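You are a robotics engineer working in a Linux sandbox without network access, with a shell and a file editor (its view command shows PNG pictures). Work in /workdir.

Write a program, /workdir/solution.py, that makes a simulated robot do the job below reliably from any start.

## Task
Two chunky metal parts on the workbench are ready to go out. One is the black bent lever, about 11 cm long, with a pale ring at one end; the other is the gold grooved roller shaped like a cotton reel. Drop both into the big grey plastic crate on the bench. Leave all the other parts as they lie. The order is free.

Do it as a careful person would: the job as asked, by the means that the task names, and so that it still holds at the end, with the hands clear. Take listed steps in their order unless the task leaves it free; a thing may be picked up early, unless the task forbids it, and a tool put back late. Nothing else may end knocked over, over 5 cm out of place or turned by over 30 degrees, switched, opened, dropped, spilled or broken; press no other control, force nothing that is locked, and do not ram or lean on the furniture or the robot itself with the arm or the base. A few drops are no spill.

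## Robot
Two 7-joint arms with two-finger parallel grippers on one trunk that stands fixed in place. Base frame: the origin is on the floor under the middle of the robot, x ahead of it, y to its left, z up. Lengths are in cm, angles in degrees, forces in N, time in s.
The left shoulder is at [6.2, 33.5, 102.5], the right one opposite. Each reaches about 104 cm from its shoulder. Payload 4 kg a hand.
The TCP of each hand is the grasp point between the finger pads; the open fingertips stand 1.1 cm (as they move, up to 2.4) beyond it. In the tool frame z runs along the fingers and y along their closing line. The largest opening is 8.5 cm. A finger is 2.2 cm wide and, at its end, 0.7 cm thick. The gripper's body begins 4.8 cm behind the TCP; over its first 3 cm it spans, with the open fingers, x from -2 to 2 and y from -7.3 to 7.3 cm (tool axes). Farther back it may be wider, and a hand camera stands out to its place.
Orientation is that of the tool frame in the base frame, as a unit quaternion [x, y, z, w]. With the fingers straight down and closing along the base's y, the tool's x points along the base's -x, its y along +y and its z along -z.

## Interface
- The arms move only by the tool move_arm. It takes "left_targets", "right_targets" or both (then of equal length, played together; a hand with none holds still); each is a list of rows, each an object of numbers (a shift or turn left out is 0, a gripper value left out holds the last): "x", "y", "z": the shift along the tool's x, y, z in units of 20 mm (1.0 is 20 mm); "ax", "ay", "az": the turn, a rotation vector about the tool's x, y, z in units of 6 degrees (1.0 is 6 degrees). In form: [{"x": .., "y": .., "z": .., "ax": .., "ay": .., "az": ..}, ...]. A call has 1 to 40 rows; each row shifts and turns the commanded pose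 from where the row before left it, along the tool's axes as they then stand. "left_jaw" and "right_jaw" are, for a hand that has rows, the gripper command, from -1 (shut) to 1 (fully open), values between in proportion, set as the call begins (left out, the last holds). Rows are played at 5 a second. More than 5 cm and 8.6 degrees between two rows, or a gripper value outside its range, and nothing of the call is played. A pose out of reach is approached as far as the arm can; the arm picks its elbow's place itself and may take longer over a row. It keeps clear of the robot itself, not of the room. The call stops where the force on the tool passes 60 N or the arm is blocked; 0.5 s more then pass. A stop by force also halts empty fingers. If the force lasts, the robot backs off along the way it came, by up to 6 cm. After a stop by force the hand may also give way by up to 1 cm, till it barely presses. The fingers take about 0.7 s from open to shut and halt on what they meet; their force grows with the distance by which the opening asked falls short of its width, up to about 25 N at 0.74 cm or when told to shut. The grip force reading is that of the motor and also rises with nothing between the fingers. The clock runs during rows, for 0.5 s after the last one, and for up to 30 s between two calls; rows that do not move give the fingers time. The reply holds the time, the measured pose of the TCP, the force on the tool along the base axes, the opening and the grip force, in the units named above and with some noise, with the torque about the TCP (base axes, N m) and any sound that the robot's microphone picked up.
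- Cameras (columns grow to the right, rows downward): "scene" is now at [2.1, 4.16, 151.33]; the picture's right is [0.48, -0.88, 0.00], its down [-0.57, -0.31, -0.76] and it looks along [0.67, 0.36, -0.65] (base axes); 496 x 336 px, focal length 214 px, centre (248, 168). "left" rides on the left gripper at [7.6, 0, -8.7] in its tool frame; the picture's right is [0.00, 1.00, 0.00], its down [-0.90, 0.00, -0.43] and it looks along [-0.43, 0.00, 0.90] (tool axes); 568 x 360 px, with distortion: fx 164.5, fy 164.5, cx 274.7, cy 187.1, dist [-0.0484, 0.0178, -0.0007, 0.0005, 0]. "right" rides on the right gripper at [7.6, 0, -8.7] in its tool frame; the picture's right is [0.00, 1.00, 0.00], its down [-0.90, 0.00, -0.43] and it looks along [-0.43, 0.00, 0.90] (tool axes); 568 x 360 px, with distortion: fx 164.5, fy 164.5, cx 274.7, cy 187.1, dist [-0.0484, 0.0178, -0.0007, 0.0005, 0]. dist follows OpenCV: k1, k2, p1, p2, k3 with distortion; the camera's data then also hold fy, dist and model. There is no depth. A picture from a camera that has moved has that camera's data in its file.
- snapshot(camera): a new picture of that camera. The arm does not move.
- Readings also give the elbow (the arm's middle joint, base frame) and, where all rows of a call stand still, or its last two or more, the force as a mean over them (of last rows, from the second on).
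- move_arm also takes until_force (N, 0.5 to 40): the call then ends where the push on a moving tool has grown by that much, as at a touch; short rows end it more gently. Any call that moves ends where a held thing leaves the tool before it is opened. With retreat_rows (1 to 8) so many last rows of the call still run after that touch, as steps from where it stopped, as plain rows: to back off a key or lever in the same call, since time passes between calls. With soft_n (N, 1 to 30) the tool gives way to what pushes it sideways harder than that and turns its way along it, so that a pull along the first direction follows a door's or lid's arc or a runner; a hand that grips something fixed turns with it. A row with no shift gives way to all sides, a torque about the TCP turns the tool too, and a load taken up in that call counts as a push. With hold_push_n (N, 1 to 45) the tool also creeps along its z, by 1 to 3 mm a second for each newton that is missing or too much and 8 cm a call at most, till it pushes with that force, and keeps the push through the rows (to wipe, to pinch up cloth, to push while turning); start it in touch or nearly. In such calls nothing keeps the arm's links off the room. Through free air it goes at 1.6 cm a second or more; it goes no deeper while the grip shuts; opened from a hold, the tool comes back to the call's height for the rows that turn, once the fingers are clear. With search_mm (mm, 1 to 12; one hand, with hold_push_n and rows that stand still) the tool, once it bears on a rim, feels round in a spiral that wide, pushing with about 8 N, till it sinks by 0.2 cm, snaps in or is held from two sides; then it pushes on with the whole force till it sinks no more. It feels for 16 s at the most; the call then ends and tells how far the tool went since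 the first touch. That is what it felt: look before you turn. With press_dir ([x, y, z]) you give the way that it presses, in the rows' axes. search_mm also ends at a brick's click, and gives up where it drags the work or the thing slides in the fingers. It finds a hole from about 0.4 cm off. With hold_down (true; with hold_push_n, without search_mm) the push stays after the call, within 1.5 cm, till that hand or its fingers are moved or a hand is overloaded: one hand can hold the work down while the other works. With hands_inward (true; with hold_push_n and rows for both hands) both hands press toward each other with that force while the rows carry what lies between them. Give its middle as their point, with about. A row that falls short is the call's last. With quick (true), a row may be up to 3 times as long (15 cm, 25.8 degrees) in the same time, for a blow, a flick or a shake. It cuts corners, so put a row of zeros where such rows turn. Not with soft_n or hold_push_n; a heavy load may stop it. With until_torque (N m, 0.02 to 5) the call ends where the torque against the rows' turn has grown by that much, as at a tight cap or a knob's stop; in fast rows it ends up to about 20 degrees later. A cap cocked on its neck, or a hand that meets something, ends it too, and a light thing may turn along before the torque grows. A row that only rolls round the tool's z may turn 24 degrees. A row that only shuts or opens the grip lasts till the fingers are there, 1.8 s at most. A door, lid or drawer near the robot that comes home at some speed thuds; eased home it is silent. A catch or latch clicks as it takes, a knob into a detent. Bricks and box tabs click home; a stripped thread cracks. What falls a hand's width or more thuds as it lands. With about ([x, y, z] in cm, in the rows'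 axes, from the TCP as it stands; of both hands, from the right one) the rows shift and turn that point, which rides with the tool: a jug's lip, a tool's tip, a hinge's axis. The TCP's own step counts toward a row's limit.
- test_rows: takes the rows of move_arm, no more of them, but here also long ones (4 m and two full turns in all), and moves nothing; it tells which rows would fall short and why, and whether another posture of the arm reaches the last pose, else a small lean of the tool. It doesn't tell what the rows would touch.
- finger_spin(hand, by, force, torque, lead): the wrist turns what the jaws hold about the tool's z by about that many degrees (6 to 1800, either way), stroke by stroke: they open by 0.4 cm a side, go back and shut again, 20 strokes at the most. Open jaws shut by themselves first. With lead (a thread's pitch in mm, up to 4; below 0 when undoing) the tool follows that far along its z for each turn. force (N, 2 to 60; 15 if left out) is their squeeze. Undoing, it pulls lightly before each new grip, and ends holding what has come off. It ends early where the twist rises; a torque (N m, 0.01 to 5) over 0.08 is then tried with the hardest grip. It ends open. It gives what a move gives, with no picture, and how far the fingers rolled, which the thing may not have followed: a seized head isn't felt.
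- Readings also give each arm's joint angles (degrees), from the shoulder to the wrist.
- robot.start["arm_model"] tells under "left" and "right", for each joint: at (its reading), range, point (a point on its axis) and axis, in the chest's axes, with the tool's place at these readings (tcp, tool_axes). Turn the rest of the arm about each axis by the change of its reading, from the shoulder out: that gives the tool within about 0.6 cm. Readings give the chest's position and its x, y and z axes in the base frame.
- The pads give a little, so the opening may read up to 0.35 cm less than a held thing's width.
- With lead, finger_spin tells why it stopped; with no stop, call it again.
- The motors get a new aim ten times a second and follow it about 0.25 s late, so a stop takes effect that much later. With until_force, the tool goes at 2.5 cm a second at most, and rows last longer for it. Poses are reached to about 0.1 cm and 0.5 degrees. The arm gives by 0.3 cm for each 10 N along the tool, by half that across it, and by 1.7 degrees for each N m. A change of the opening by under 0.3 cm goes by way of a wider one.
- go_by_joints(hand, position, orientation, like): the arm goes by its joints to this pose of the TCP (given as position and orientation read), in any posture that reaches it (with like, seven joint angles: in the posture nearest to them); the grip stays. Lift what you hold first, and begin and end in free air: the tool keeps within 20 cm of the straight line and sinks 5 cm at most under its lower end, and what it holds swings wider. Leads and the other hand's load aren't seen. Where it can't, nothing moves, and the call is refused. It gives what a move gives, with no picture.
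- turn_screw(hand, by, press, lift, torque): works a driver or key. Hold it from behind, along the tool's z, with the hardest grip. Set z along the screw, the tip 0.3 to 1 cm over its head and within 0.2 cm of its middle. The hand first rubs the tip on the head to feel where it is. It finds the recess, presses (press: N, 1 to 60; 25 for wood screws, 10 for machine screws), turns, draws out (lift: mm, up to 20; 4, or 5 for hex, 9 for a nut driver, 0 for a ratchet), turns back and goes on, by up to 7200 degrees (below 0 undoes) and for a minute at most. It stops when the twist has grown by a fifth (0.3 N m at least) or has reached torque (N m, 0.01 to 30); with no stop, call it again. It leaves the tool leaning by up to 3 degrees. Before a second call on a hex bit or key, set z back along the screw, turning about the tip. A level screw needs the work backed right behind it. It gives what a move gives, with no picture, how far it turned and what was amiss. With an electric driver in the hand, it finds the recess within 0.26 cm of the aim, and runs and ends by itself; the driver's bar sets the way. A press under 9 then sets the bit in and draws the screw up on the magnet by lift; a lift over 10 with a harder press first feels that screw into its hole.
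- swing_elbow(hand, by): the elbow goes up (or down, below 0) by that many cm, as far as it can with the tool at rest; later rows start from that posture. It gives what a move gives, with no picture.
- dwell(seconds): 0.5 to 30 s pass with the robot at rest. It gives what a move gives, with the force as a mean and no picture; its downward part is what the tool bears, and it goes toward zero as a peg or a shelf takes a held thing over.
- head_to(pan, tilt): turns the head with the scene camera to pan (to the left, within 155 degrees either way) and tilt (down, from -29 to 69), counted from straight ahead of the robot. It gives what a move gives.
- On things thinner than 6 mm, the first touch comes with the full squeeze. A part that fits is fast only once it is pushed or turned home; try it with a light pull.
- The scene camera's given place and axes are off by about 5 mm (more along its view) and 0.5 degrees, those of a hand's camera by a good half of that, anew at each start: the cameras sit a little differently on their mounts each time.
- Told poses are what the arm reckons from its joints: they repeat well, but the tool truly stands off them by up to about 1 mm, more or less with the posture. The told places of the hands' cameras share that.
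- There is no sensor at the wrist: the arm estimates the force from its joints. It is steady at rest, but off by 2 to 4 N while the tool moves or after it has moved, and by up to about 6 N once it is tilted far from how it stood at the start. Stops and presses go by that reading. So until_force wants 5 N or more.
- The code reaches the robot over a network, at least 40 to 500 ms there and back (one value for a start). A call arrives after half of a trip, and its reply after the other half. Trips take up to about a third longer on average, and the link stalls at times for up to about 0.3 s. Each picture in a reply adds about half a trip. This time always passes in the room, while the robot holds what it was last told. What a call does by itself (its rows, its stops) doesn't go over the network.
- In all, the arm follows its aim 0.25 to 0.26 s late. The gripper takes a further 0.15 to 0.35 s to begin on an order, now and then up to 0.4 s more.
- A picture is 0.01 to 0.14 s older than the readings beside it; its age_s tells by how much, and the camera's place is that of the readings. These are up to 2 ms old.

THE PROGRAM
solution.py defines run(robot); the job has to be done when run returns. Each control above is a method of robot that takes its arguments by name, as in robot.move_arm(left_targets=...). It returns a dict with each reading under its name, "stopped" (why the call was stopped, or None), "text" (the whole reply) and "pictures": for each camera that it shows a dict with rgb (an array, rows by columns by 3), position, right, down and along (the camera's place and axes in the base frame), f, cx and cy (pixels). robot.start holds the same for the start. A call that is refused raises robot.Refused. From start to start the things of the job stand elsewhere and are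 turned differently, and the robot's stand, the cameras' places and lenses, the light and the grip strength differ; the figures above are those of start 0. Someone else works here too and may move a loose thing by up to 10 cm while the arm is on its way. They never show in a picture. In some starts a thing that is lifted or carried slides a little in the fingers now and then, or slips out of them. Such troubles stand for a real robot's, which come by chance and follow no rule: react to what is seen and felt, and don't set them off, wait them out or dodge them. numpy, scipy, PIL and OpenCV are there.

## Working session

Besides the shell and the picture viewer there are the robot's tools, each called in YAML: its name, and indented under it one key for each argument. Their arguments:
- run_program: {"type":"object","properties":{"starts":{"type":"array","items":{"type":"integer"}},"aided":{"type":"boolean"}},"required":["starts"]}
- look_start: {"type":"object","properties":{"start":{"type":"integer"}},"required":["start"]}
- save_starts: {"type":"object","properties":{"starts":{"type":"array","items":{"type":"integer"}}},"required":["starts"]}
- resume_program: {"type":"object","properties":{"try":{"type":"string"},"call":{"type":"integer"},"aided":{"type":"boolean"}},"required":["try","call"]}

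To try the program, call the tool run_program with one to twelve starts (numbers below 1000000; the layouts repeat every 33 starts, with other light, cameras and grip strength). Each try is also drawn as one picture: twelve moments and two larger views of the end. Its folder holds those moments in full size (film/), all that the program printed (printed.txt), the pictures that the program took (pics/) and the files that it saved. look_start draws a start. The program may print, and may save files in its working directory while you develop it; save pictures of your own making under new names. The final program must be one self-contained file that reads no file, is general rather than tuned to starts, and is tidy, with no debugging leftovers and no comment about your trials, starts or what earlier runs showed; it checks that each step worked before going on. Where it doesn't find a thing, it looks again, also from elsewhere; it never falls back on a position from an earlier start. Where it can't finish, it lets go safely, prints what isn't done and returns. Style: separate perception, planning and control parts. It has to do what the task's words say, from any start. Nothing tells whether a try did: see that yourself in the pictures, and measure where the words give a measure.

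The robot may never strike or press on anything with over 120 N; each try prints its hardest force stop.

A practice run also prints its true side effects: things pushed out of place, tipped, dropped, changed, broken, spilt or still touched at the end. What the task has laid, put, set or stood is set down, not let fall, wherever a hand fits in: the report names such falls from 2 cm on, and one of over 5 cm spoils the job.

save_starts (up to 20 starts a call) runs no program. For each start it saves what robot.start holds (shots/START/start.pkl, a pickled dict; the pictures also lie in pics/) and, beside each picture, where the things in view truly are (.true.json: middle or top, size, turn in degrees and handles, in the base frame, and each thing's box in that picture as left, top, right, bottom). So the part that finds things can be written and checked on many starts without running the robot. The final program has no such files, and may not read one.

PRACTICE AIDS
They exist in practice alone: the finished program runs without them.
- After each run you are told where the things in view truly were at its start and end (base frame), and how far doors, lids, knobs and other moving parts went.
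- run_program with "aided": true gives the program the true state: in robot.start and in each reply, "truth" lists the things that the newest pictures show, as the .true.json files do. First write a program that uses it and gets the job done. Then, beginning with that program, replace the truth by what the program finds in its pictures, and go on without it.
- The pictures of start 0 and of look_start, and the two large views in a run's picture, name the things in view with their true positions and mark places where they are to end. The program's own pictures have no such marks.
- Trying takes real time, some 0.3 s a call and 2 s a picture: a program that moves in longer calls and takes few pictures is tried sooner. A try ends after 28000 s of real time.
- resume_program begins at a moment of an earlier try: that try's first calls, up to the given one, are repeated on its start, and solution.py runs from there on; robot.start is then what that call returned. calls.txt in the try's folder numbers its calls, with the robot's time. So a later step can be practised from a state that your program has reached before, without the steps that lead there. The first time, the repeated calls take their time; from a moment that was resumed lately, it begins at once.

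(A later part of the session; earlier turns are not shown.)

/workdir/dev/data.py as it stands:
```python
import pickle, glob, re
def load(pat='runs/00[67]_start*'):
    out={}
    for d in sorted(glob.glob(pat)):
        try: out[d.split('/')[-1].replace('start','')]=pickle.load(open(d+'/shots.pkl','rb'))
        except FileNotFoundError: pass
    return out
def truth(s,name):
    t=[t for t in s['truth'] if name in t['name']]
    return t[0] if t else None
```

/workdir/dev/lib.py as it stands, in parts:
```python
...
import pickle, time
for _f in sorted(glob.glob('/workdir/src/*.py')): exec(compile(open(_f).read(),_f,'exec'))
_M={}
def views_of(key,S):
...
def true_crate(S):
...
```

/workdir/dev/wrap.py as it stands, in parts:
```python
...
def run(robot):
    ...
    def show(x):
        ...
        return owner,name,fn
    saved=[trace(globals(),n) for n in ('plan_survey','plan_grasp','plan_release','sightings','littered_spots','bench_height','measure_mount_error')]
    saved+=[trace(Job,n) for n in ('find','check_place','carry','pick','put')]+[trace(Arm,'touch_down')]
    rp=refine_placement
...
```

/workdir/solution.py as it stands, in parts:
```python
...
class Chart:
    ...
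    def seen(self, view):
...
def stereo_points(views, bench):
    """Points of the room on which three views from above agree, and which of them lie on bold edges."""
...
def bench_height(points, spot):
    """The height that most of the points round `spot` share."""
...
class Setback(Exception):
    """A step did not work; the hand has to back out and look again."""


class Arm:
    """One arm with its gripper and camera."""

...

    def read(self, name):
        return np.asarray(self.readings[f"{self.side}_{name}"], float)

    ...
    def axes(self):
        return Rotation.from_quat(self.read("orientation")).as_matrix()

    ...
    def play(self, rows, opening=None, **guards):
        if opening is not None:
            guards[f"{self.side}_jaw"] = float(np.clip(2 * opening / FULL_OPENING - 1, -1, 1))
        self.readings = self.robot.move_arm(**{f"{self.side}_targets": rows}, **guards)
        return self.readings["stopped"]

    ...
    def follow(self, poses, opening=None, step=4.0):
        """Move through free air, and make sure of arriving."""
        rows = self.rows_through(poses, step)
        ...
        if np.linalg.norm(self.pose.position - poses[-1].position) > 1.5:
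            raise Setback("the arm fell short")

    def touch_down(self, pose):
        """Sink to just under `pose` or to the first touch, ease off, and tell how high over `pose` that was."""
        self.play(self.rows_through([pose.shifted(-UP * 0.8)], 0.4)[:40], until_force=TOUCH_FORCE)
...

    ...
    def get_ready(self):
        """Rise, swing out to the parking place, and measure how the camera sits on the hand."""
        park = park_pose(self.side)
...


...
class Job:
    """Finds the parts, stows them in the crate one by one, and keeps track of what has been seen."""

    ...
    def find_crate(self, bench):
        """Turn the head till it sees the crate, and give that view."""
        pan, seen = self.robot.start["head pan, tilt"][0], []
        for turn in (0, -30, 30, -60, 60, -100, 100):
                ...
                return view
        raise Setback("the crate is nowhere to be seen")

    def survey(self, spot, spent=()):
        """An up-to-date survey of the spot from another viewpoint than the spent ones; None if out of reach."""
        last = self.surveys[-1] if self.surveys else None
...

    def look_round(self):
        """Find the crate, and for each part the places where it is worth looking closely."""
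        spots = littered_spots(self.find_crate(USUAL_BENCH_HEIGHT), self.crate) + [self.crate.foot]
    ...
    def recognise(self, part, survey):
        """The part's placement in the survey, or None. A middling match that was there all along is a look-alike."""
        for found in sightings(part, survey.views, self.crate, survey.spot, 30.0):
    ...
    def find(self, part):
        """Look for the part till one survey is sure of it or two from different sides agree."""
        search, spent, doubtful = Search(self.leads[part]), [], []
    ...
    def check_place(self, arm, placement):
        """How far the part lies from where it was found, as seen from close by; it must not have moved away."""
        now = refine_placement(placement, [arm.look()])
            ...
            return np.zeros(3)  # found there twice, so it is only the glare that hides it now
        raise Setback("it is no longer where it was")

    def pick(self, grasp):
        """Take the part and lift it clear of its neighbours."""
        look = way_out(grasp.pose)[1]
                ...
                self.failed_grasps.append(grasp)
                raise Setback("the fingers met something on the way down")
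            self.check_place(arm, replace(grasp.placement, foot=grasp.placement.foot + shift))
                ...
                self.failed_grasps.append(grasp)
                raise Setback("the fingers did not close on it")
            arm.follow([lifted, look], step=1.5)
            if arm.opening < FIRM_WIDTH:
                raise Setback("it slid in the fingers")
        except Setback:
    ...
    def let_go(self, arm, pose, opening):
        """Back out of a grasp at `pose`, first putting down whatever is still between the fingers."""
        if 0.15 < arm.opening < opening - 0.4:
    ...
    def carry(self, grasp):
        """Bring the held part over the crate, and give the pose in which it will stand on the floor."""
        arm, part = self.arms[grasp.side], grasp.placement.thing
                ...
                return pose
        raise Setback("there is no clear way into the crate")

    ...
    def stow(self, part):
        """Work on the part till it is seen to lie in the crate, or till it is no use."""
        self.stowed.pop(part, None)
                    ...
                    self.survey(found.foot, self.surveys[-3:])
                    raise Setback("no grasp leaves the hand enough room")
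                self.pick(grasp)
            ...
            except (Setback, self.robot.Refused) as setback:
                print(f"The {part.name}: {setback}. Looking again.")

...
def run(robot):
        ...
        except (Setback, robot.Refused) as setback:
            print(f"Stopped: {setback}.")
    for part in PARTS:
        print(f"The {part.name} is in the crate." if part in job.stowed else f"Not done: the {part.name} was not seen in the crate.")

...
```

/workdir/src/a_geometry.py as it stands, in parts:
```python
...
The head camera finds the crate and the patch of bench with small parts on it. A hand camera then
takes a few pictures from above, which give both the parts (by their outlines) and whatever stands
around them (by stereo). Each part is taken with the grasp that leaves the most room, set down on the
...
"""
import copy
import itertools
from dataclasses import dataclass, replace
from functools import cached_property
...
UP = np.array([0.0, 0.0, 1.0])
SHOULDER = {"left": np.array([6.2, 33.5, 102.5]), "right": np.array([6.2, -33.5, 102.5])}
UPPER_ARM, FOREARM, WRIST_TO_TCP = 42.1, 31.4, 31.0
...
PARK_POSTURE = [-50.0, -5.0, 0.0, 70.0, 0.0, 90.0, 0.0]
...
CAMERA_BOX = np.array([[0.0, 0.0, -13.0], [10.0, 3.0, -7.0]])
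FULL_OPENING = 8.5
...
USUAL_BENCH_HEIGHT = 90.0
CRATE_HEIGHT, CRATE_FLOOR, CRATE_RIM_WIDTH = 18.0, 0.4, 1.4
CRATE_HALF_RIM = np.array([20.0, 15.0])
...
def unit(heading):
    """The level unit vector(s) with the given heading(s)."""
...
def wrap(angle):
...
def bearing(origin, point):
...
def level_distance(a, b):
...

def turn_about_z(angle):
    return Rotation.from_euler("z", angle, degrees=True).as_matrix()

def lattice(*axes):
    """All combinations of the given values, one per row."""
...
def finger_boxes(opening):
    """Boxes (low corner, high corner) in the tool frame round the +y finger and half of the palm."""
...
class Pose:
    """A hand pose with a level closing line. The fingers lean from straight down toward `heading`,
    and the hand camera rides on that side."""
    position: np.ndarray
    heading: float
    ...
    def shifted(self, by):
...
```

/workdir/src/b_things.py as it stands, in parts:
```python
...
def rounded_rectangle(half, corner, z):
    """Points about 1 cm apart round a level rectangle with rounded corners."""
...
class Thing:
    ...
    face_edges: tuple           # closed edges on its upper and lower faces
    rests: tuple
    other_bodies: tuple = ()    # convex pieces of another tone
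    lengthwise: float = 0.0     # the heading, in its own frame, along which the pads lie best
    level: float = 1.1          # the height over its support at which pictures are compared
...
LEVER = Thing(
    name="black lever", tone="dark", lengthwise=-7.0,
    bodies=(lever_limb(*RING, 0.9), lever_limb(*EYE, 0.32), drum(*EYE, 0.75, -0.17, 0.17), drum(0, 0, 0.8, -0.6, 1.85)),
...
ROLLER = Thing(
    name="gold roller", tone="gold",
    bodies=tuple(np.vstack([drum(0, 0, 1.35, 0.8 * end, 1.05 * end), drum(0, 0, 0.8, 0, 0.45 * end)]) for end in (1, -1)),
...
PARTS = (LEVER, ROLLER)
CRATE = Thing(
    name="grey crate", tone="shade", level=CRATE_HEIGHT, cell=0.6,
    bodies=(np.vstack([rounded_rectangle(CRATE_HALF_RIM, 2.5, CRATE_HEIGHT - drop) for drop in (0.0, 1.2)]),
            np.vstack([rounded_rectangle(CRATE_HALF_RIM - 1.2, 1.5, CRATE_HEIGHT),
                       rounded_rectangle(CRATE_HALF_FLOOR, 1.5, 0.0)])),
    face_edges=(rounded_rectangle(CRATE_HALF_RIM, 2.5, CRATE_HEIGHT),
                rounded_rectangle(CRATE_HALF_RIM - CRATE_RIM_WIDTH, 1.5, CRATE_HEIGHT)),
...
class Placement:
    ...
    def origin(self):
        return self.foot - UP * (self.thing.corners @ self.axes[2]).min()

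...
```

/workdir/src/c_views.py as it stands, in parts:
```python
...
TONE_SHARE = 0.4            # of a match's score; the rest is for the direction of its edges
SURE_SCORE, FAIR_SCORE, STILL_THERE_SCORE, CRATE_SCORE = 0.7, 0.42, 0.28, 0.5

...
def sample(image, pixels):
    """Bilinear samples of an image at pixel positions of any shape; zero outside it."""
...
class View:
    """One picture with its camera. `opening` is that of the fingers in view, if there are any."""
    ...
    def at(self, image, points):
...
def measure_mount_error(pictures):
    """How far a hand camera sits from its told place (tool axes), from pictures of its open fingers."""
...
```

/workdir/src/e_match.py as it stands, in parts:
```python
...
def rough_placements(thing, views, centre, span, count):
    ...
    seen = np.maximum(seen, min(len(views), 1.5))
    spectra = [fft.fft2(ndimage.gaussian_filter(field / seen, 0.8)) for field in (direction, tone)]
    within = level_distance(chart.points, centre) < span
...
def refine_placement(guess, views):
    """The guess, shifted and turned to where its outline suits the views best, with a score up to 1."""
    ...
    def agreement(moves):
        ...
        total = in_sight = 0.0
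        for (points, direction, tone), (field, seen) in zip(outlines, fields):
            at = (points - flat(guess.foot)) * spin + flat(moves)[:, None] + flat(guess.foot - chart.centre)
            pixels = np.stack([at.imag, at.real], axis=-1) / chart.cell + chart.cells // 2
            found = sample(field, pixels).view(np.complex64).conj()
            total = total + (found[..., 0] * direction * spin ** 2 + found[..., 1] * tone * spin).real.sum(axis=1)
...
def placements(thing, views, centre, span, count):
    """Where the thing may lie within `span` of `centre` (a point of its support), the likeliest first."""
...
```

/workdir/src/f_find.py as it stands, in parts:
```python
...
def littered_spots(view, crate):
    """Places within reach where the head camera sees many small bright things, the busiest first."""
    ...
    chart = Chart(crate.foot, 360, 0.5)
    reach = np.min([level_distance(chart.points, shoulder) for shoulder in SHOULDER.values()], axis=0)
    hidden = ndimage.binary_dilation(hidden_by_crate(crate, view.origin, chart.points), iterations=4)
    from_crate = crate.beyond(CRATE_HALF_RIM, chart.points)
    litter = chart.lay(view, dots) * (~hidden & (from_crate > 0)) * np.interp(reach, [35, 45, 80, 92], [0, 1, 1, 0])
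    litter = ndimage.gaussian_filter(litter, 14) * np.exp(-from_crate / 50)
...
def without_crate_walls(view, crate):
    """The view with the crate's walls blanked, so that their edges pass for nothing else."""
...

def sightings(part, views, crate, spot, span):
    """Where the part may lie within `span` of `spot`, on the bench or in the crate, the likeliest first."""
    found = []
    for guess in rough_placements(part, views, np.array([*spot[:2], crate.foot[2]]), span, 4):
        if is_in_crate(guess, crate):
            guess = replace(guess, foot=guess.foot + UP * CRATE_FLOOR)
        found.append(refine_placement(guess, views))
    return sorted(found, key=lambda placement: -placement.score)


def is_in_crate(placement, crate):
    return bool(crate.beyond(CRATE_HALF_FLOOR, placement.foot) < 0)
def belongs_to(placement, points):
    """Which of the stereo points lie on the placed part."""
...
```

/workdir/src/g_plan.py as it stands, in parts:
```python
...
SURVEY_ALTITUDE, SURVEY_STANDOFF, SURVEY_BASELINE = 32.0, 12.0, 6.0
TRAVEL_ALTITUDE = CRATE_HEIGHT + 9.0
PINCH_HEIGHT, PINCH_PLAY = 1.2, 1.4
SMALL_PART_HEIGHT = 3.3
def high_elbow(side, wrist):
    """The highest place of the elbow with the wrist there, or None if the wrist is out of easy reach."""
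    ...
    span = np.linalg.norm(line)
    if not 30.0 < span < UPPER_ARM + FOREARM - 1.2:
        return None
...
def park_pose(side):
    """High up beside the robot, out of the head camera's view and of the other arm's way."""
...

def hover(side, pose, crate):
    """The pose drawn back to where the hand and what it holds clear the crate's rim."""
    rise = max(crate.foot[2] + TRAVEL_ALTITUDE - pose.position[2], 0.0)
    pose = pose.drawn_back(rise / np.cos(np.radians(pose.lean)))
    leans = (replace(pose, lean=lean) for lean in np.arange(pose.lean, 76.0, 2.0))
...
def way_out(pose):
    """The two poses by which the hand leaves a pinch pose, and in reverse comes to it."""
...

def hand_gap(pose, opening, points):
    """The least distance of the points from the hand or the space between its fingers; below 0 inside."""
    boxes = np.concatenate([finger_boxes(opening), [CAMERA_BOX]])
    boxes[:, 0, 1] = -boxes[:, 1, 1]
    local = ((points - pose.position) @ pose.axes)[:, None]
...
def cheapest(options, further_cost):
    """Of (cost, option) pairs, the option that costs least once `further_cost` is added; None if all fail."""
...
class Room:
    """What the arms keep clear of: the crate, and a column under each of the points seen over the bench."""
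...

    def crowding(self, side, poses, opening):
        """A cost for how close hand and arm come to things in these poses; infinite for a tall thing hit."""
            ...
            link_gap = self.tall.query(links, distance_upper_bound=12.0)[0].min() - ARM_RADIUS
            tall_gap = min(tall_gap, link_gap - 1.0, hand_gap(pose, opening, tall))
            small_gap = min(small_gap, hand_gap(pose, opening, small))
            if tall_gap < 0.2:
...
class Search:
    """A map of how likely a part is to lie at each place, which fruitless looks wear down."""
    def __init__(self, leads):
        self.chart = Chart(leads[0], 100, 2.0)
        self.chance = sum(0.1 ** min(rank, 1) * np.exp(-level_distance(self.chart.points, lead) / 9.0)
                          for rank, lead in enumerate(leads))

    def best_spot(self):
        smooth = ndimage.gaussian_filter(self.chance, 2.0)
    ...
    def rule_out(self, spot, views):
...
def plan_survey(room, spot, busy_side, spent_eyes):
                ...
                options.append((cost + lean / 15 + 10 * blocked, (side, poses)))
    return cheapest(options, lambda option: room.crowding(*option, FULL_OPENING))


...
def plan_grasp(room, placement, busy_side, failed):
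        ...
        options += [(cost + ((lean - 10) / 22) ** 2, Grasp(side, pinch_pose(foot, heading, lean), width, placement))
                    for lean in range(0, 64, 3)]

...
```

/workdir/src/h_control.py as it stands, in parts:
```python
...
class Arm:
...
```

```bash
cd /workdir && python - <<'E'
s=open('src/b_things.py').read()
a=s.index('    bodies=(np.vstack([rounded_rectangle(CRATE_HALF_RIM, 2.5'); b=s.index('    face_edges=(rounded_rectangle(CRATE_HALF_RIM')
s=s[:a]+'    bodies=(np.vstack([rounded_rectangle(CRATE_HALF_RIM, 2.5, CRATE_HEIGHT - drop) for drop in (0.0, 0.8)]),),\n'+s[b:]
open('src/b_things.py','w').write(s)
E
cat > dev/t_crate3.py <<'E'
from lib import *
D=load('runs/007*'); ims=[]
for k,S in D.items():
    views_of(k,S); T=true_crate(S); v=S[0]['view']
    P=placements(CRATE,[v],np.array([55,0,90.]),70,3); o=P[:1]
    o.append(refine_placement(o[0],[s['view'] for s in S if s['tag']=='survey']))
    o.append(placements(CRATE,[[s['view'] for s in S if s['tag']=='over1'][-1]],o[0].foot,15,3)[0])
    print(k,round(P[1].score,2),[((q.foot-T.foot)[:2].round(1).tolist(),round(float(wrap(2*(q.yaw-T.yaw))/2),1),round(float(q.score),2)) for q in o])
E
python dev/t_crate3.py
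```

```text
007_11 0.24 [([0.2, 0.7], -2.2, 0.32), ([0.3, 2.5], -5.7, 0.16), ([-1.8, -1.2], 0.3, 0.39)]
007_13 0.27 [([0.5, 1.7], -0.2, 0.33), ([0.3, 2.2], -3.2, 0.22), ([-6.4, 3.8], 89.1, 0.43)]
007_17 0.21 [([-6.6, -1.8], -89.5, 0.24), ([-5.5, -2.2], 89.3, 0.23), ([-1.3, -1.6], 0.1, 0.38)]
007_2 0.34 [([-0.9, 0.8], 0.1, 0.36), ([-0.5, 1.6], -0.6, 0.25), ([-1.2, -1.5], -0.3, 0.39)]
007_25 0.28 [([-0.4, 1.1], 0.3, 0.37), ([-1.7, 1.4], 2.0, 0.18), ([-1.6, -1.6], 0.3, 0.47)]
007_3 0.23 [([1.8, 0.3], -2.7, 0.3), ([0.9, 2.3], -5.4, 0.16), ([-1.1, -1.0], -0.6, 0.39)]
007_31 0.29 [([1.4, 2.8], 0.7, 0.33), ([0.9, 2.7], -3.3, 0.18), ([-6.9, -3.6], 89.5, 0.44)]
007_5 0.26 [([0.2, 2.5], 2.0, 0.33), ([-0.8, 2.2], 1.4, 0.22), ([-6.2, -3.4], 89.1, 0.37)]
007_6 0.22 [([0.2, 1.6], -1.1, 0.33), ([0.6, 2.4], -4.2, 0.15), ([-6.0, -3.7], 88.7, 0.44)]
007_7 0.18 [([0.7, 3.0], -1.1, 0.29), ([-0.0, 2.8], -2.9, 0.23), ([-1.4, -1.6], -0.5, 0.39)]
007_8 0.29 [([2.8, 0.6], 0.8, 0.34), ([1.9, 1.7], -0.3, 0.15), ([-7.0, 1.8], 89.8, 0.46)]
007_9 0.34 [([-6.7, -2.0], -89.7, 0.35), ([-7.4, -0.0], -86.7, 0.26), ([-1.3, -1.6], 0.7, 0.39)]
```

```bash
cd /workdir && sed -i 's/(self.thing.corners @ self.axes\[2\]).min()/(self.thing.corners @ self.axes[2]).min(initial=0.0)/' src/b_things.py && python dev/t_crate3.py
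```

```text
007_11 0.57 [([-1.0, -0.3], -0.0, 0.66), ([0.1, -0.3], -0.3, 0.26), ([-0.2, 0.1], 0.1, 0.67)]
007_13 0.56 [([0.2, -0.4], -0.2, 0.69), ([0.4, -0.3], -0.3, 0.25), ([-0.0, 0.1], -0.2, 0.78)]
007_17 0.45 [([-0.3, 0.1], -0.2, 0.72), ([0.5, -0.5], -0.2, 0.21), ([0.2, -0.1], 0.3, 0.56)]
007_2 0.6 [([0.3, -0.4], 0.0, 0.74), ([0.0, -0.7], 0.9, 0.2), ([0.1, -0.1], -0.3, 0.78)]
007_25 0.48 [([1.2, 0.0], 0.2, 0.72), ([0.0, -0.3], 0.2, 0.21), ([0.0, 0.1], -0.4, 0.4)]
007_3 0.47 [([0.7, 0.1], -0.0, 0.73), ([0.1, -0.2], 0.4, 0.24), ([0.1, 0.4], 0.1, 0.75)]
007_31 0.46 [([0.5, 0.5], 0.0, 0.72), ([-0.0, -0.6], 0.7, 0.2), ([-0.1, 0.2], -0.1, 0.49)]
007_5 0.57 [([-0.6, -0.3], 1.2, 0.74), ([0.4, -0.5], -0.0, 0.21), ([0.1, -0.0], -0.2, 0.68)]
007_6 0.47 [([-1.0, -0.2], 0.0, 0.76), ([0.3, -0.5], -0.2, 0.27), ([0.1, 0.2], -0.4, 0.49)]
007_7 0.47 [([-0.7, -0.2], -0.4, 0.73), ([0.1, -0.3], 0.3, 0.2), ([-0.1, -0.1], 0.1, 0.54)]
007_8 0.55 [([-0.1, -0.8], -0.1, 0.79), ([0.2, -0.3], -1.0, 0.11), ([0.1, 0.2], 0.1, 0.49)]
007_9 0.48 [([0.1, 0.6], 0.9, 0.77), ([0.4, -0.5], 0.3, 0.28), ([0.2, -0.4], 0.3, 0.62)]
```

```bash
cd /workdir && python - <<'E'
def sub(f,*pairs):
    s=open(f).read()
    for a,b in pairs:
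        assert s.count(a)==1,(f,a,s.count(a)); s=s.replace(a,b)
    open(f,'w').write(s)
def between(f,a,b):
    s=open(f).read(); i=s.index(a); return s[i:s.index(b,i)]
G='src/g_plan.py'
sub(G,
("TRAVEL_ALTITUDE = CRATE_HEIGHT + 9.0\n",""),
("if not 30.0 < span < UPPER_ARM + FOREARM - 1.2:","if not 30.0 < span < UPPER_ARM + FOREARM - 1.2 or np.hypot(*line[:2]) < 16.0 or line[0] < -5.0:"),
(between(G,'def hover(','    pose = pose.drawn_back'),'''def blend(side, start, end, share):
    """The pose so far along the straight way between two; the camera never swings round by the shoulder."""
    first, last = (bearing(SHOULDER[side], pose.position) for pose in (start, end))
    turn = last - first + wrap(end.heading - last) - wrap(start.heading - first)
    return Pose(start.position + share * (end.position - start.position), start.heading + share * turn,
                start.lean + share * (end.lean - start.lean))


def hover(side, pose, crate, over_rim=8.0):
    """The pose drawn back till it is so high over the crate's rim, and leant as far as the reach asks."""
    rise = max(crate.foot[2] + CRATE_HEIGHT + over_rim - pose.position[2], 0.0)
'''),
(between(G,'def hand_gap(','    boxes[:, 0, 1]'),'''def hand_gap(pose, opening, points, load=0.0):
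    """The least distance of the points from the hand, from the space between its fingers, and from a
    flat load of the given radius; below 0 inside."""
    load_box = [[-load, 0.0, -load / 2], [load, opening / 2, load / 2]]
    boxes = np.concatenate([finger_boxes(opening), [CAMERA_BOX, load_box]])
'''),
("def crowding(self, side, poses, opening):","def crowding(self, side, poses, opening, load=0.0):"),
("hand_gap(pose, opening, tall))","hand_gap(pose, opening, tall, load))"),
("hand_gap(pose, opening, small))","hand_gap(pose, opening, small, load))"),
(between(G,'        self.chance = sum(','    def best_spot'),'''        self.in_reach = np.interp(shoulder_distance(self.chart.points), [30, 45, 100, 108], [0, 1, 1, 0])
        self.chance = np.zeros_like(self.in_reach)
        self.follow_up(leads, 11.0)

    def follow_up(self, leads, spread):
        for rank, lead in enumerate(leads):
            self.chance += 0.3 ** rank * self.in_reach * np.exp(-level_distance(self.chart.points, lead) / spread)

'''),
("    return cheapest(options, lambda option: room.crowding(*option, FULL_OPENING))\n",'''
    def crowding(option):
        side, poses = option
        return room.crowding(side, poses + [hover(side, poses[0], room.crate)], FULL_OPENING)

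    return cheapest(options, crowding)
'''),
("range(0, 64, 3)]","range(0, 73, 3)]"),
)
open(G,'a').write('''def plan_carry(room, grasp, start, release):
    """The short way for a held part from `start` to over `release`, never higher than the rim demands."""
    side, load = grasp.side, grasp.placement.thing.radius
    first, last = (hover(side, pose, room.crate, 3.5 + 0.75 * load) for pose in (start, release.shifted(UP * load)))
    bearable = room.crowding(side, [start], grasp.width, load) + 0.3
    for share in np.arange(0.8, 0.0, -0.1):
        gate = blend(side, first, last, share)
        climb_out = [blend(side, start, gate, step) for step in np.linspace(0.1, 1.0, 12)]
        if room.crowding(side, climb_out, grasp.width, load) < min(bearable, 4.0):
            return [gate, last]
    return [first, last]


''')
sub('src/a_geometry.py',(between('src/a_geometry.py','def turn_about_z','def lattice'),'''def shoulder_distance(points):
    """The level distance from the nearer shoulder."""
    return np.min([level_distance(points, shoulder) for shoulder in SHOULDER.values()], axis=0)


'''))
F='src/f_find.py'
sub(F,("    reach = np.min([level_distance(chart.points, shoulder) for shoulder in SHOULDER.values()], axis=0)\n","    in_reach = np.interp(shoulder_distance(chart.points), [35, 45, 80, 92], [0, 1, 1, 0])\n"),
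(" * np.interp(reach, [35, 45, 80, 92], [0, 1, 1, 0])"," * in_reach"),
('def is_in_crate(','''def newcomers(part, before, after, crate, spot):
    """Places round `spot` where something like the part has turned up between two head pictures."""
    ratio = (after["rgb"] + 20.0) / (before["rgb"] + 20.0)
    change = without_crate_walls(View({**after, "rgb": 60.0 * ratio / np.median(ratio, axis=(0, 1))}), crate)
    found = placements(replace(part, cell=0.35), [change], np.array([*spot[:2], crate.foot[2]]), 55.0, 2)
    return [placement.foot for placement in found[:3] if placement.score > STILL_THERE_SCORE]


def is_in_crate('''))
sub('src/c_views.py',("SURE_SCORE, FAIR_SCORE, STILL_THERE_SCORE, CRATE_SCORE = 0.7, 0.42, 0.28, 0.5","SURE_SCORE, STILL_THERE_SCORE = 0.7, 0.28"))
sub('src/b_things.py',("    rests: tuple\n","    rests: tuple\n    fair_score: float           # under which a match is not taken for it\n"),
('tone="dark", lengthwise','tone="dark", fair_score=0.42, lengthwise'),('tone="gold",','tone="gold", fair_score=0.55,'),('tone="shade", level','tone="shade", fair_score=0.35, level'))
E
cat > src/h_control.py <<'E'
# ======================================================================================================
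# Control
# ======================================================================================================

ATTEMPTS, LOOKS_PER_SEARCH = 7, 8
TOUCH_FORCE = 6.0
FIRM_OPENING, EMPTY_OPENING = 1.2, 0.15


class Setback(Exception):
    """A step did not work; the hand has to back out and look again."""


class Arm:
    """One arm with its gripper and camera."""

    def __init__(self, robot, side):
        self.robot, self.side, self.readings = robot, side, robot.start
        self.mount_error = np.zeros(3)

    def read(self, name):
        return np.asarray(self.readings[f"{self.side}_{name}"], float)

    @property
    def axes(self):
        return Rotation.from_quat(self.read("orientation")).as_matrix()

    @property
    def pose(self):
        heading, lean = bearing((0, 0), self.axes[:, 1]) + 90.0, np.degrees(np.arcsin(self.axes[2, 0]))
        return Pose(self.read("position"), heading, lean)

    @property
    def opening(self):
        return float(self.read("opening"))

    def distance_to(self, pose):
        return np.linalg.norm(self.read("position") - pose.position)

    def play(self, rows, opening=None, **options):
        if opening is not None:
            options[f"{self.side}_jaw"] = float(np.clip(2 * opening / FULL_OPENING - 1, -1, 1))
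        self.readings = self.robot.move_arm(**{f"{self.side}_targets": rows}, **options)
        return self.readings["stopped"]

    def rows_through(self, poses, step):
        """Rows of at most `step` that lead straight from pose to pose."""
        position, axes, rows = self.read("position"), self.axes, []
        for start, goal in zip([self.pose] + poses, poses):
            turn = np.hypot(blend(self.side, start, goal, 1.0).heading - start.heading, goal.lean - start.lean)
            count = int(max(np.linalg.norm(goal.position - start.position) / step, turn / 7.0)) + 1
            for share in np.arange(1, count + 1) / count:
                pose = blend(self.side, start, goal, share)
                rotation = Rotation.from_matrix(axes.T @ pose.axes).as_rotvec(degrees=True)
                values = [*(axes.T @ (pose.position - position) / 2.0), *(rotation / 6.0)]
                rows.append(dict(zip(("x", "y", "z", "ax", "ay", "az"), map(float, values))))
                position, axes = pose.position, pose.axes
        return rows

    def follow(self, poses, opening=None, step=4.5):
        """Move through free air, and make sure of arriving."""
        rows = self.rows_through(poses, step)
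        for first in range(0, len(rows), 40):
            stopped = self.play(rows[first:first + 40], opening)
            if stopped:
                raise Setback(stopped)
        if self.distance_to(poses[-1]) > 1.5:
            raise Setback("the arm fell short")

    def feel_toward(self, pose):
        """Move slowly to `pose`, or to the first touch on the way."""
        self.play(self.rows_through([pose], 0.4)[:40], until_force=TOUCH_FORCE)

    def touch_down(self, pose):
        """Sink to just under `pose` or to the first touch, ease off, and tell how high over `pose` that was."""
        self.feel_toward(pose.shifted(-UP * 0.8))
        height = self.pose.position[2] - pose.position[2]
        self.follow([pose.shifted(UP * (height + 0.25))])
        return height

    def set_opening(self, opening):
        self.play([{}], opening)

    def elbow_sag(self):
        """How far the elbow hangs under where the planning takes it to be."""
        wanted = high_elbow(self.side, self.pose.wrist)
        return 0.0 if wanted is None else float(wanted[2] - self.read("elbow")[2])

    def raise_elbow(self):
        if self.elbow_sag() > 1.0:
            self.readings = self.robot.swing_elbow(hand=self.side, by=self.elbow_sag() + 2.0)

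    def take_park_posture(self):
        park = park_pose(self.side)
        try:
            self.readings = self.robot.go_by_joints(hand=self.side, position=park.position.tolist(), like=PARK_POSTURE,
                                                    orientation=Rotation.from_matrix(park.axes).as_quat().tolist())
        except self.robot.Refused:
            self.follow([park])
        if self.distance_to(park) > 3.0:
            raise Setback("the arm could not get out of the way")

    def picture(self):
        return self.robot.snapshot(camera=self.side)["pictures"][self.side]

    def look(self):
        return View(self.picture(), self.opening, self.mount_error)

    def get_ready(self):
        """Rise, swing out to the parking place, and measure how the camera sits on the hand."""
        rise = max(park_pose(self.side).position[2] - 4.0 - self.pose.position[2], 0.0)
        self.follow([self.pose.shifted(UP * rise)], FULL_OPENING)
        first = self.picture()
        self.take_park_posture()
        self.mount_error = measure_mount_error([first, self.picture()])


@dataclass(eq=False)
class Survey:
    """Three views of a spot, and what they show."""
    spot: np.ndarray
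    views: list
    points: np.ndarray
    sightings: dict = field(default_factory=dict)
    up_to_date: bool = True


class Job:
    """Finds the parts, stows them in the crate one by one, and keeps track of what has been seen."""

    def __init__(self, robot):
        self.robot = robot
        self.arms = {side: Arm(robot, side) for side in SHOULDER}
        self.busy_side = None
        self.crate = None
        self.overview = None                            # the head camera's picture before anything was touched
        self.surveys = []
        self.leads = {}                                 # where to look for each part, the likeliest place first
        self.haunts = {part: [] for part in PARTS}      # where each part has been found so far
        self.stowed = {}                                # where parts have been seen to lie in the crate
        self.failed_grasps = []

    # ---- moving about

    def room(self, apart_from=None):
        """The room as the last two surveys showed it, without the parts that are stowed or being taken."""
        points = np.vstack([np.empty((0, 3))] + [survey.points for survey in self.surveys[-2:]])
        for part in {apart_from, *self.stowed} - {None}:
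            for placement in self.haunts[part]:
                points = points[~belongs_to(placement, points)]
        return Room(self.crate, points)

    def park(self):
        if self.busy_side is not None:
            arm = self.arms[self.busy_side]
            arm.follow([hover(arm.side, arm.pose, self.crate)])
            with contextlib.suppress(Setback):  # the joints may still find a way where the rows do not
                arm.follow([park_pose(arm.side)])
            arm.take_park_posture()
            self.busy_side = None

    def travel(self, side, pose, opening=None):
        """Bring a hand to `pose` by way of the air over the crate's rim, with the other arm parked."""
        if side != self.busy_side:
            self.park()
        self.busy_side, arm = side, self.arms[side]
        arm.follow([hover(side, arm.pose, self.crate)])
        arm.follow([hover(side, pose, self.crate)], opening)
        arm.raise_elbow()
        arm.follow([pose])
        return arm

    # ---- looking

    def head_picture(self):
        return self.robot.snapshot(camera="scene")["pictures"]["scene"]

    def find_crate(self):
        """Turn the head till it has a good view of the crate."""
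        def look_toward(pan):
            self.robot.head_to(pan=float(np.clip(pan, -150, 150)), tilt=45)
            self.overview = self.head_picture()
            self.crate = placements(CRATE, [View(self.overview)], unit(pan) * 55 + UP * USUAL_BENCH_HEIGHT, 65.0, 3)[0]
            return self.crate.score

        scores = {}
        for pan in self.robot.start["head pan, tilt"][0] + np.array([0, -25, 25, -55, 55, -100, 100]):
            scores[pan] = look_toward(pan)
            if scores[pan] > 0.6:
                return
        if look_toward(max(scores, key=scores.get)) < 0.45:
            raise Setback("the crate is nowhere to be seen")

    def crate_has_moved(self, arm):
        """Locate the crate anew from above it, or else from the head."""
        for look in (arm.look, lambda: View(self.head_picture())):
            views = [look()]
            here, elsewhere = refine_placement(self.crate, views), placements(CRATE, views, self.crate.foot, 14.0, 2)[0]
            now = elsewhere if elsewhere.score > here.score + 0.1 else here
            if now.score > CRATE.fair_score:
                shift, self.crate = cKDTree(now.corners).query(self.crate.corners)[0].max(), now
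                return shift > 2.0
        raise Setback("the crate is not where it was")

    def survey(self, spot, spent=()):
        """An up-to-date survey of the spot from another viewpoint than the spent ones; None if out of reach."""
        last = self.surveys[-1] if self.surveys else None
        if last and last.up_to_date and last not in spent and level_distance(last.spot, spot) < 13.0:
            return last
        spot = np.array([*spot[:2], self.crate.foot[2]])
        plan = plan_survey(self.room(), spot, self.busy_side, [survey.views[0].origin for survey in spent])
        if plan is None:
            return None
        side, poses = plan
        arm = self.travel(side, poses[0], FULL_OPENING)
        views = [arm.look()]
        for pose in poses[1:]:
            arm.follow([pose])
            views.append(arm.look())
        views = [views[1], views[0], views[2]]
        points, bold = stereo_points([without_crate_walls(view, self.crate) for view in views], spot[2])
        if not self.surveys:
            self.crate = replace(self.crate, foot=np.array([*self.crate.foot[:2], bench_height(points, spot)]))
            closer = refine_placement(self.crate, views)
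            self.crate = closer if closer.score > CRATE.fair_score / 2 else self.crate
        self.surveys.append(Survey(spot, [without_crate_walls(view, self.crate) for view in views], points[bold]))
        return self.surveys[-1]

    def look_round(self):
        """Find the crate, and for each part the places where it is worth looking closely."""
        self.find_crate()
        spots = littered_spots(View(self.overview), self.crate) + [self.crate.foot]
        survey = next(filter(None, map(self.survey, spots)), None)
        for part in PARTS:
            found = survey and self.recognise(part, survey)
            self.leads[part] = [found.foot] + spots if found else spots

    def recognise(self, part, survey):
        """The part's placement in the survey, or None."""
        if part not in survey.sightings:
            survey.sightings[part] = sightings(part, survey.views, self.crate, survey.spot)
        return next((found for found in survey.sightings[part] if not self.may_be_look_alike(found)), None)

    def may_be_look_alike(self, found):
        """A middling match only counts where the part is known to have been, or where there was none at first."""
        if (found.score > SURE_SCORE or is_in_crate(found, self.crate)
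                or any(level_distance(found.foot, earlier.foot) < 2.5 for earlier in self.haunts[found.thing])):
            return False
        views = self.surveys[0].views
        if not any(view.at(view.clear, found.corners).mean() > 0.8 for view in views):
            return found.score < SURE_SCORE - 0.08
        return refine_placement(found, views).score > found.score - 0.25

    def find(self, part):
        """Look for the part till one survey is sure of it or two from different sides agree."""
        search, spot, spent, doubtful = Search(self.leads[part]), self.leads[part][0], [], []
        for count in range(LOOKS_PER_SEARCH):
            survey = self.survey(spot, spent)
            found = survey and self.recognise(part, survey)
            if found:
                central = level_distance(found.foot, survey.spot) < 15.0 or level_distance(found.foot, spot) < 2.0
                seen_twice = any(level_distance(found.foot, other.foot) < 1.5 for other in doubtful)
                if (central or is_in_crate(found, self.crate)) and (found.score > SURE_SCORE or seen_twice):
                    self.haunts[part].append(found)
                    self.leads[part] = [found.foot]
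                    return found
                doubtful.append(found)
            spent += [survey] if survey else []
            search.rule_out(spot, survey.views if survey else [])
            if count == 0 and not found:
                self.park()
                search.follow_up(newcomers(part, self.overview, self.head_picture(), self.crate, spot), 5.0)
            spot = found.foot if found else search.best_spot()
        return None

    # ---- handling

    def check_place(self, arm, placement):
        """How far the part lies from where it was found, as seen from close by; it must not have moved away."""
        now = refine_placement(placement, [arm.look()])
        if now.score > STILL_THERE_SCORE and level_distance(now.foot, placement.foot) < 0.9:
            return (now.foot - placement.foot) * (now.score > placement.thing.fair_score)
        if any(level_distance(placement.foot, earlier.foot) < 0.6 for earlier in self.haunts[placement.thing][:-1]):
            return np.zeros(3)  # it was found there twice, so only glare hides it now
        raise Setback("it is no longer where it was")

    def pick(self, grasp):
        """Take the part and lift it clear of its neighbours."""
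        self.surveys[-1].up_to_date = False
        arm = self.travel(grasp.side, way_out(grasp.pose)[1], grasp.opening)
        shift = self.check_place(arm, grasp.placement)
        pose = grasp.pose.shifted(shift)
        lifted, clear = way_out(pose)
        try:
            arm.feel_toward(lifted)
            if arm.distance_to(lifted) > 0.6 or arm.touch_down(pose) > 0.4:
                self.failed_grasps.append(grasp)
                raise Setback("the fingers met something on the way down")
            self.check_place(arm, replace(grasp.placement, foot=grasp.placement.foot + shift))
            arm.set_opening(0.0)
            if not FIRM_OPENING < arm.opening < grasp.width + 0.5:
                self.failed_grasps.append(grasp)
                raise Setback("the fingers did not close on it")
            arm.follow([lifted, clear], step=2.0)
            if arm.opening < FIRM_OPENING:
                raise Setback("it slid in the fingers")
        except Setback:
            self.let_go(arm, pose, grasp.opening)
            raise

    def let_go(self, arm, pose, opening):
        """Back out of a grasp at `pose`, first putting down whatever is still between the fingers."""
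        if EMPTY_OPENING < arm.opening < opening - 0.4:
            if arm.distance_to(pose) > 1.0:
                arm.feel_toward(pose.shifted(UP * 2.5))
                arm.touch_down(pose)
            arm.set_opening(opening)
        if arm.distance_to(pose) < 5.0:
            arm.follow(way_out(arm.pose), step=2.0)

    def carry(self, grasp):
        """Bring the held part over the crate, and give the pose in which it will stand on the floor."""
        arm = self.arms[grasp.side]
        for _ in range(3):
            room = self.room(apart_from=grasp.placement.thing)
            release = plan_release(room, grasp, self.stowed.values())
            if release is None:
                break
            arm.follow(plan_carry(room, grasp, arm.pose, release))
            if arm.opening < EMPTY_OPENING:
                raise Setback("it slipped out of the fingers")
            if not self.crate_has_moved(arm):
                return release
        raise Setback("there is no clear way into the crate")

    def put(self, grasp):
        """Set the held part down on the crate's floor and let go; failing that, put it back."""
        arm, part = self.arms[grasp.side], grasp.placement.thing
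        try:
            release = self.carry(grasp)
            arm.raise_elbow()
            arm.follow([release.shifted(UP * part.radius)], step=3.0)
            arm.touch_down(release)
        except Setback:
            if arm.opening > EMPTY_OPENING:
                self.travel(grasp.side, way_out(grasp.pose)[1])
                self.let_go(arm, grasp.pose, grasp.opening)
            raise
        finally:
            self.leads[part] = [np.array([*arm.pose.position[:2], self.crate.foot[2]]), grasp.placement.foot]
        arm.set_opening(grasp.opening + 1.0)
        arm.follow(way_out(arm.pose), step=2.0)

    def stow(self, part):
        """Work on the part till it is seen to lie in the crate, or till it is no use."""
        self.stowed.pop(part, None)
        for attempt in range(ATTEMPTS + 1):
            try:
                if attempt > 2:
                    self.park()
                found = self.find(part)
                if found and is_in_crate(found, self.crate):
                    self.stowed[part] = found
                if not found or part in self.stowed or attempt == ATTEMPTS:
                    return
                grasp = plan_grasp(self.room(apart_from=part), found, self.busy_side, self.failed_grasps)
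                if grasp is None:
                    self.survey(found.foot, self.surveys[-3:])
                    raise Setback("no grasp leaves the hand enough room")
                self.pick(grasp)
                self.put(grasp)
            except (Setback, self.robot.Refused) as setback:
                print(f"The {part.name}: {setback}. Looking again.")

    def do(self):
        for arm in self.arms.values():
            arm.get_ready()
        self.look_round()
        # The second round checks each part once more, and gives one that failed another chance.
        for part in PARTS + PARTS[::-1]:
            self.stow(part)


def run(robot):
    job = Job(robot)
    for stage in (job.do, job.park):
        try:
            stage()
        except (Setback, robot.Refused) as setback:
            print(f"Stopped: {setback}.")
    for part in PARTS:
        print(f"The {part.name} is in the crate." if part in job.stowed
              else f"Not done: the {part.name} was not seen in the crate.")
E
python - <<'E'
s=open('/workdir/src/a_geometry.py').read()
s=s.replace('import copy','import contextlib\nimport copy').replace('dataclass, replace','dataclass, field, replace')
open('/workdir/src/a_geometry.py','w').write(s)
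s=open('/workdir/src/e_match.py').read()
s=s.replace('(field / seen, 0.8)) for field in','(summed / seen, 0.8)) for summed in').replace('(field, seen) in zip','(layers, seen) in zip').replace('sample(field, pixels)','sample(layers, pixels)')
open('/workdir/src/e_match.py','w').write(s)
s=open('/workdir/src/f_find.py').read()
s=s.replace('def sightings(part, views, crate, spot, span):','def sightings(part, views, crate, spot):').replace('within `span` of `spot`, on','round `spot`, on').replace('crate.foot[2]]), span, 4)','crate.foot[2]]), 30.0, 7)')
s=s.replace('''        found.append(refine_placement(guess, views))
    return sorted(found, key''','''        found.append(refine_placement(guess, views))
    found = [placement for placement in found if placement.score > part.fair_score]
    return sorted(found, key''')
open('/workdir/src/f_find.py','w').write(s)
s=open('/workdir/dev/wrap.py').read()
s=s.replace("'plan_release',","'plan_release','plan_carry','newcomers',").replace("'carry',","'carry','crate_has_moved',")
open('/workdir/dev/wrap.py','w').write(s)
E
cat >> dev/lib.py <<'E'
def turn_about_z(a): return Rotation.from_euler("z", a, degrees=True).as_matrix()
E
cat > dev/edit.py <<'E'
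def sub(f,*pairs):
    s=open(f).read()
    for a,b in pairs:
        assert s.count(a)==1,(f,a,s.count(a)); s=s.replace(a,b)
    open(f,'w').write(s)
def between(f,a,b):
    s=open(f).read(); i=s.index(a); return s[i:s.index(b,i)]
A,B,C,D,E_,F,G,H=['/workdir/src/'+n+'.py' for n in 'a_geometry b_things c_views d_stereo e_match f_find g_plan h_control'.split()]
E
cat src/*.py dev/wrap.py > solution.py && python -c "import solution"
```

```text
(no output)
```

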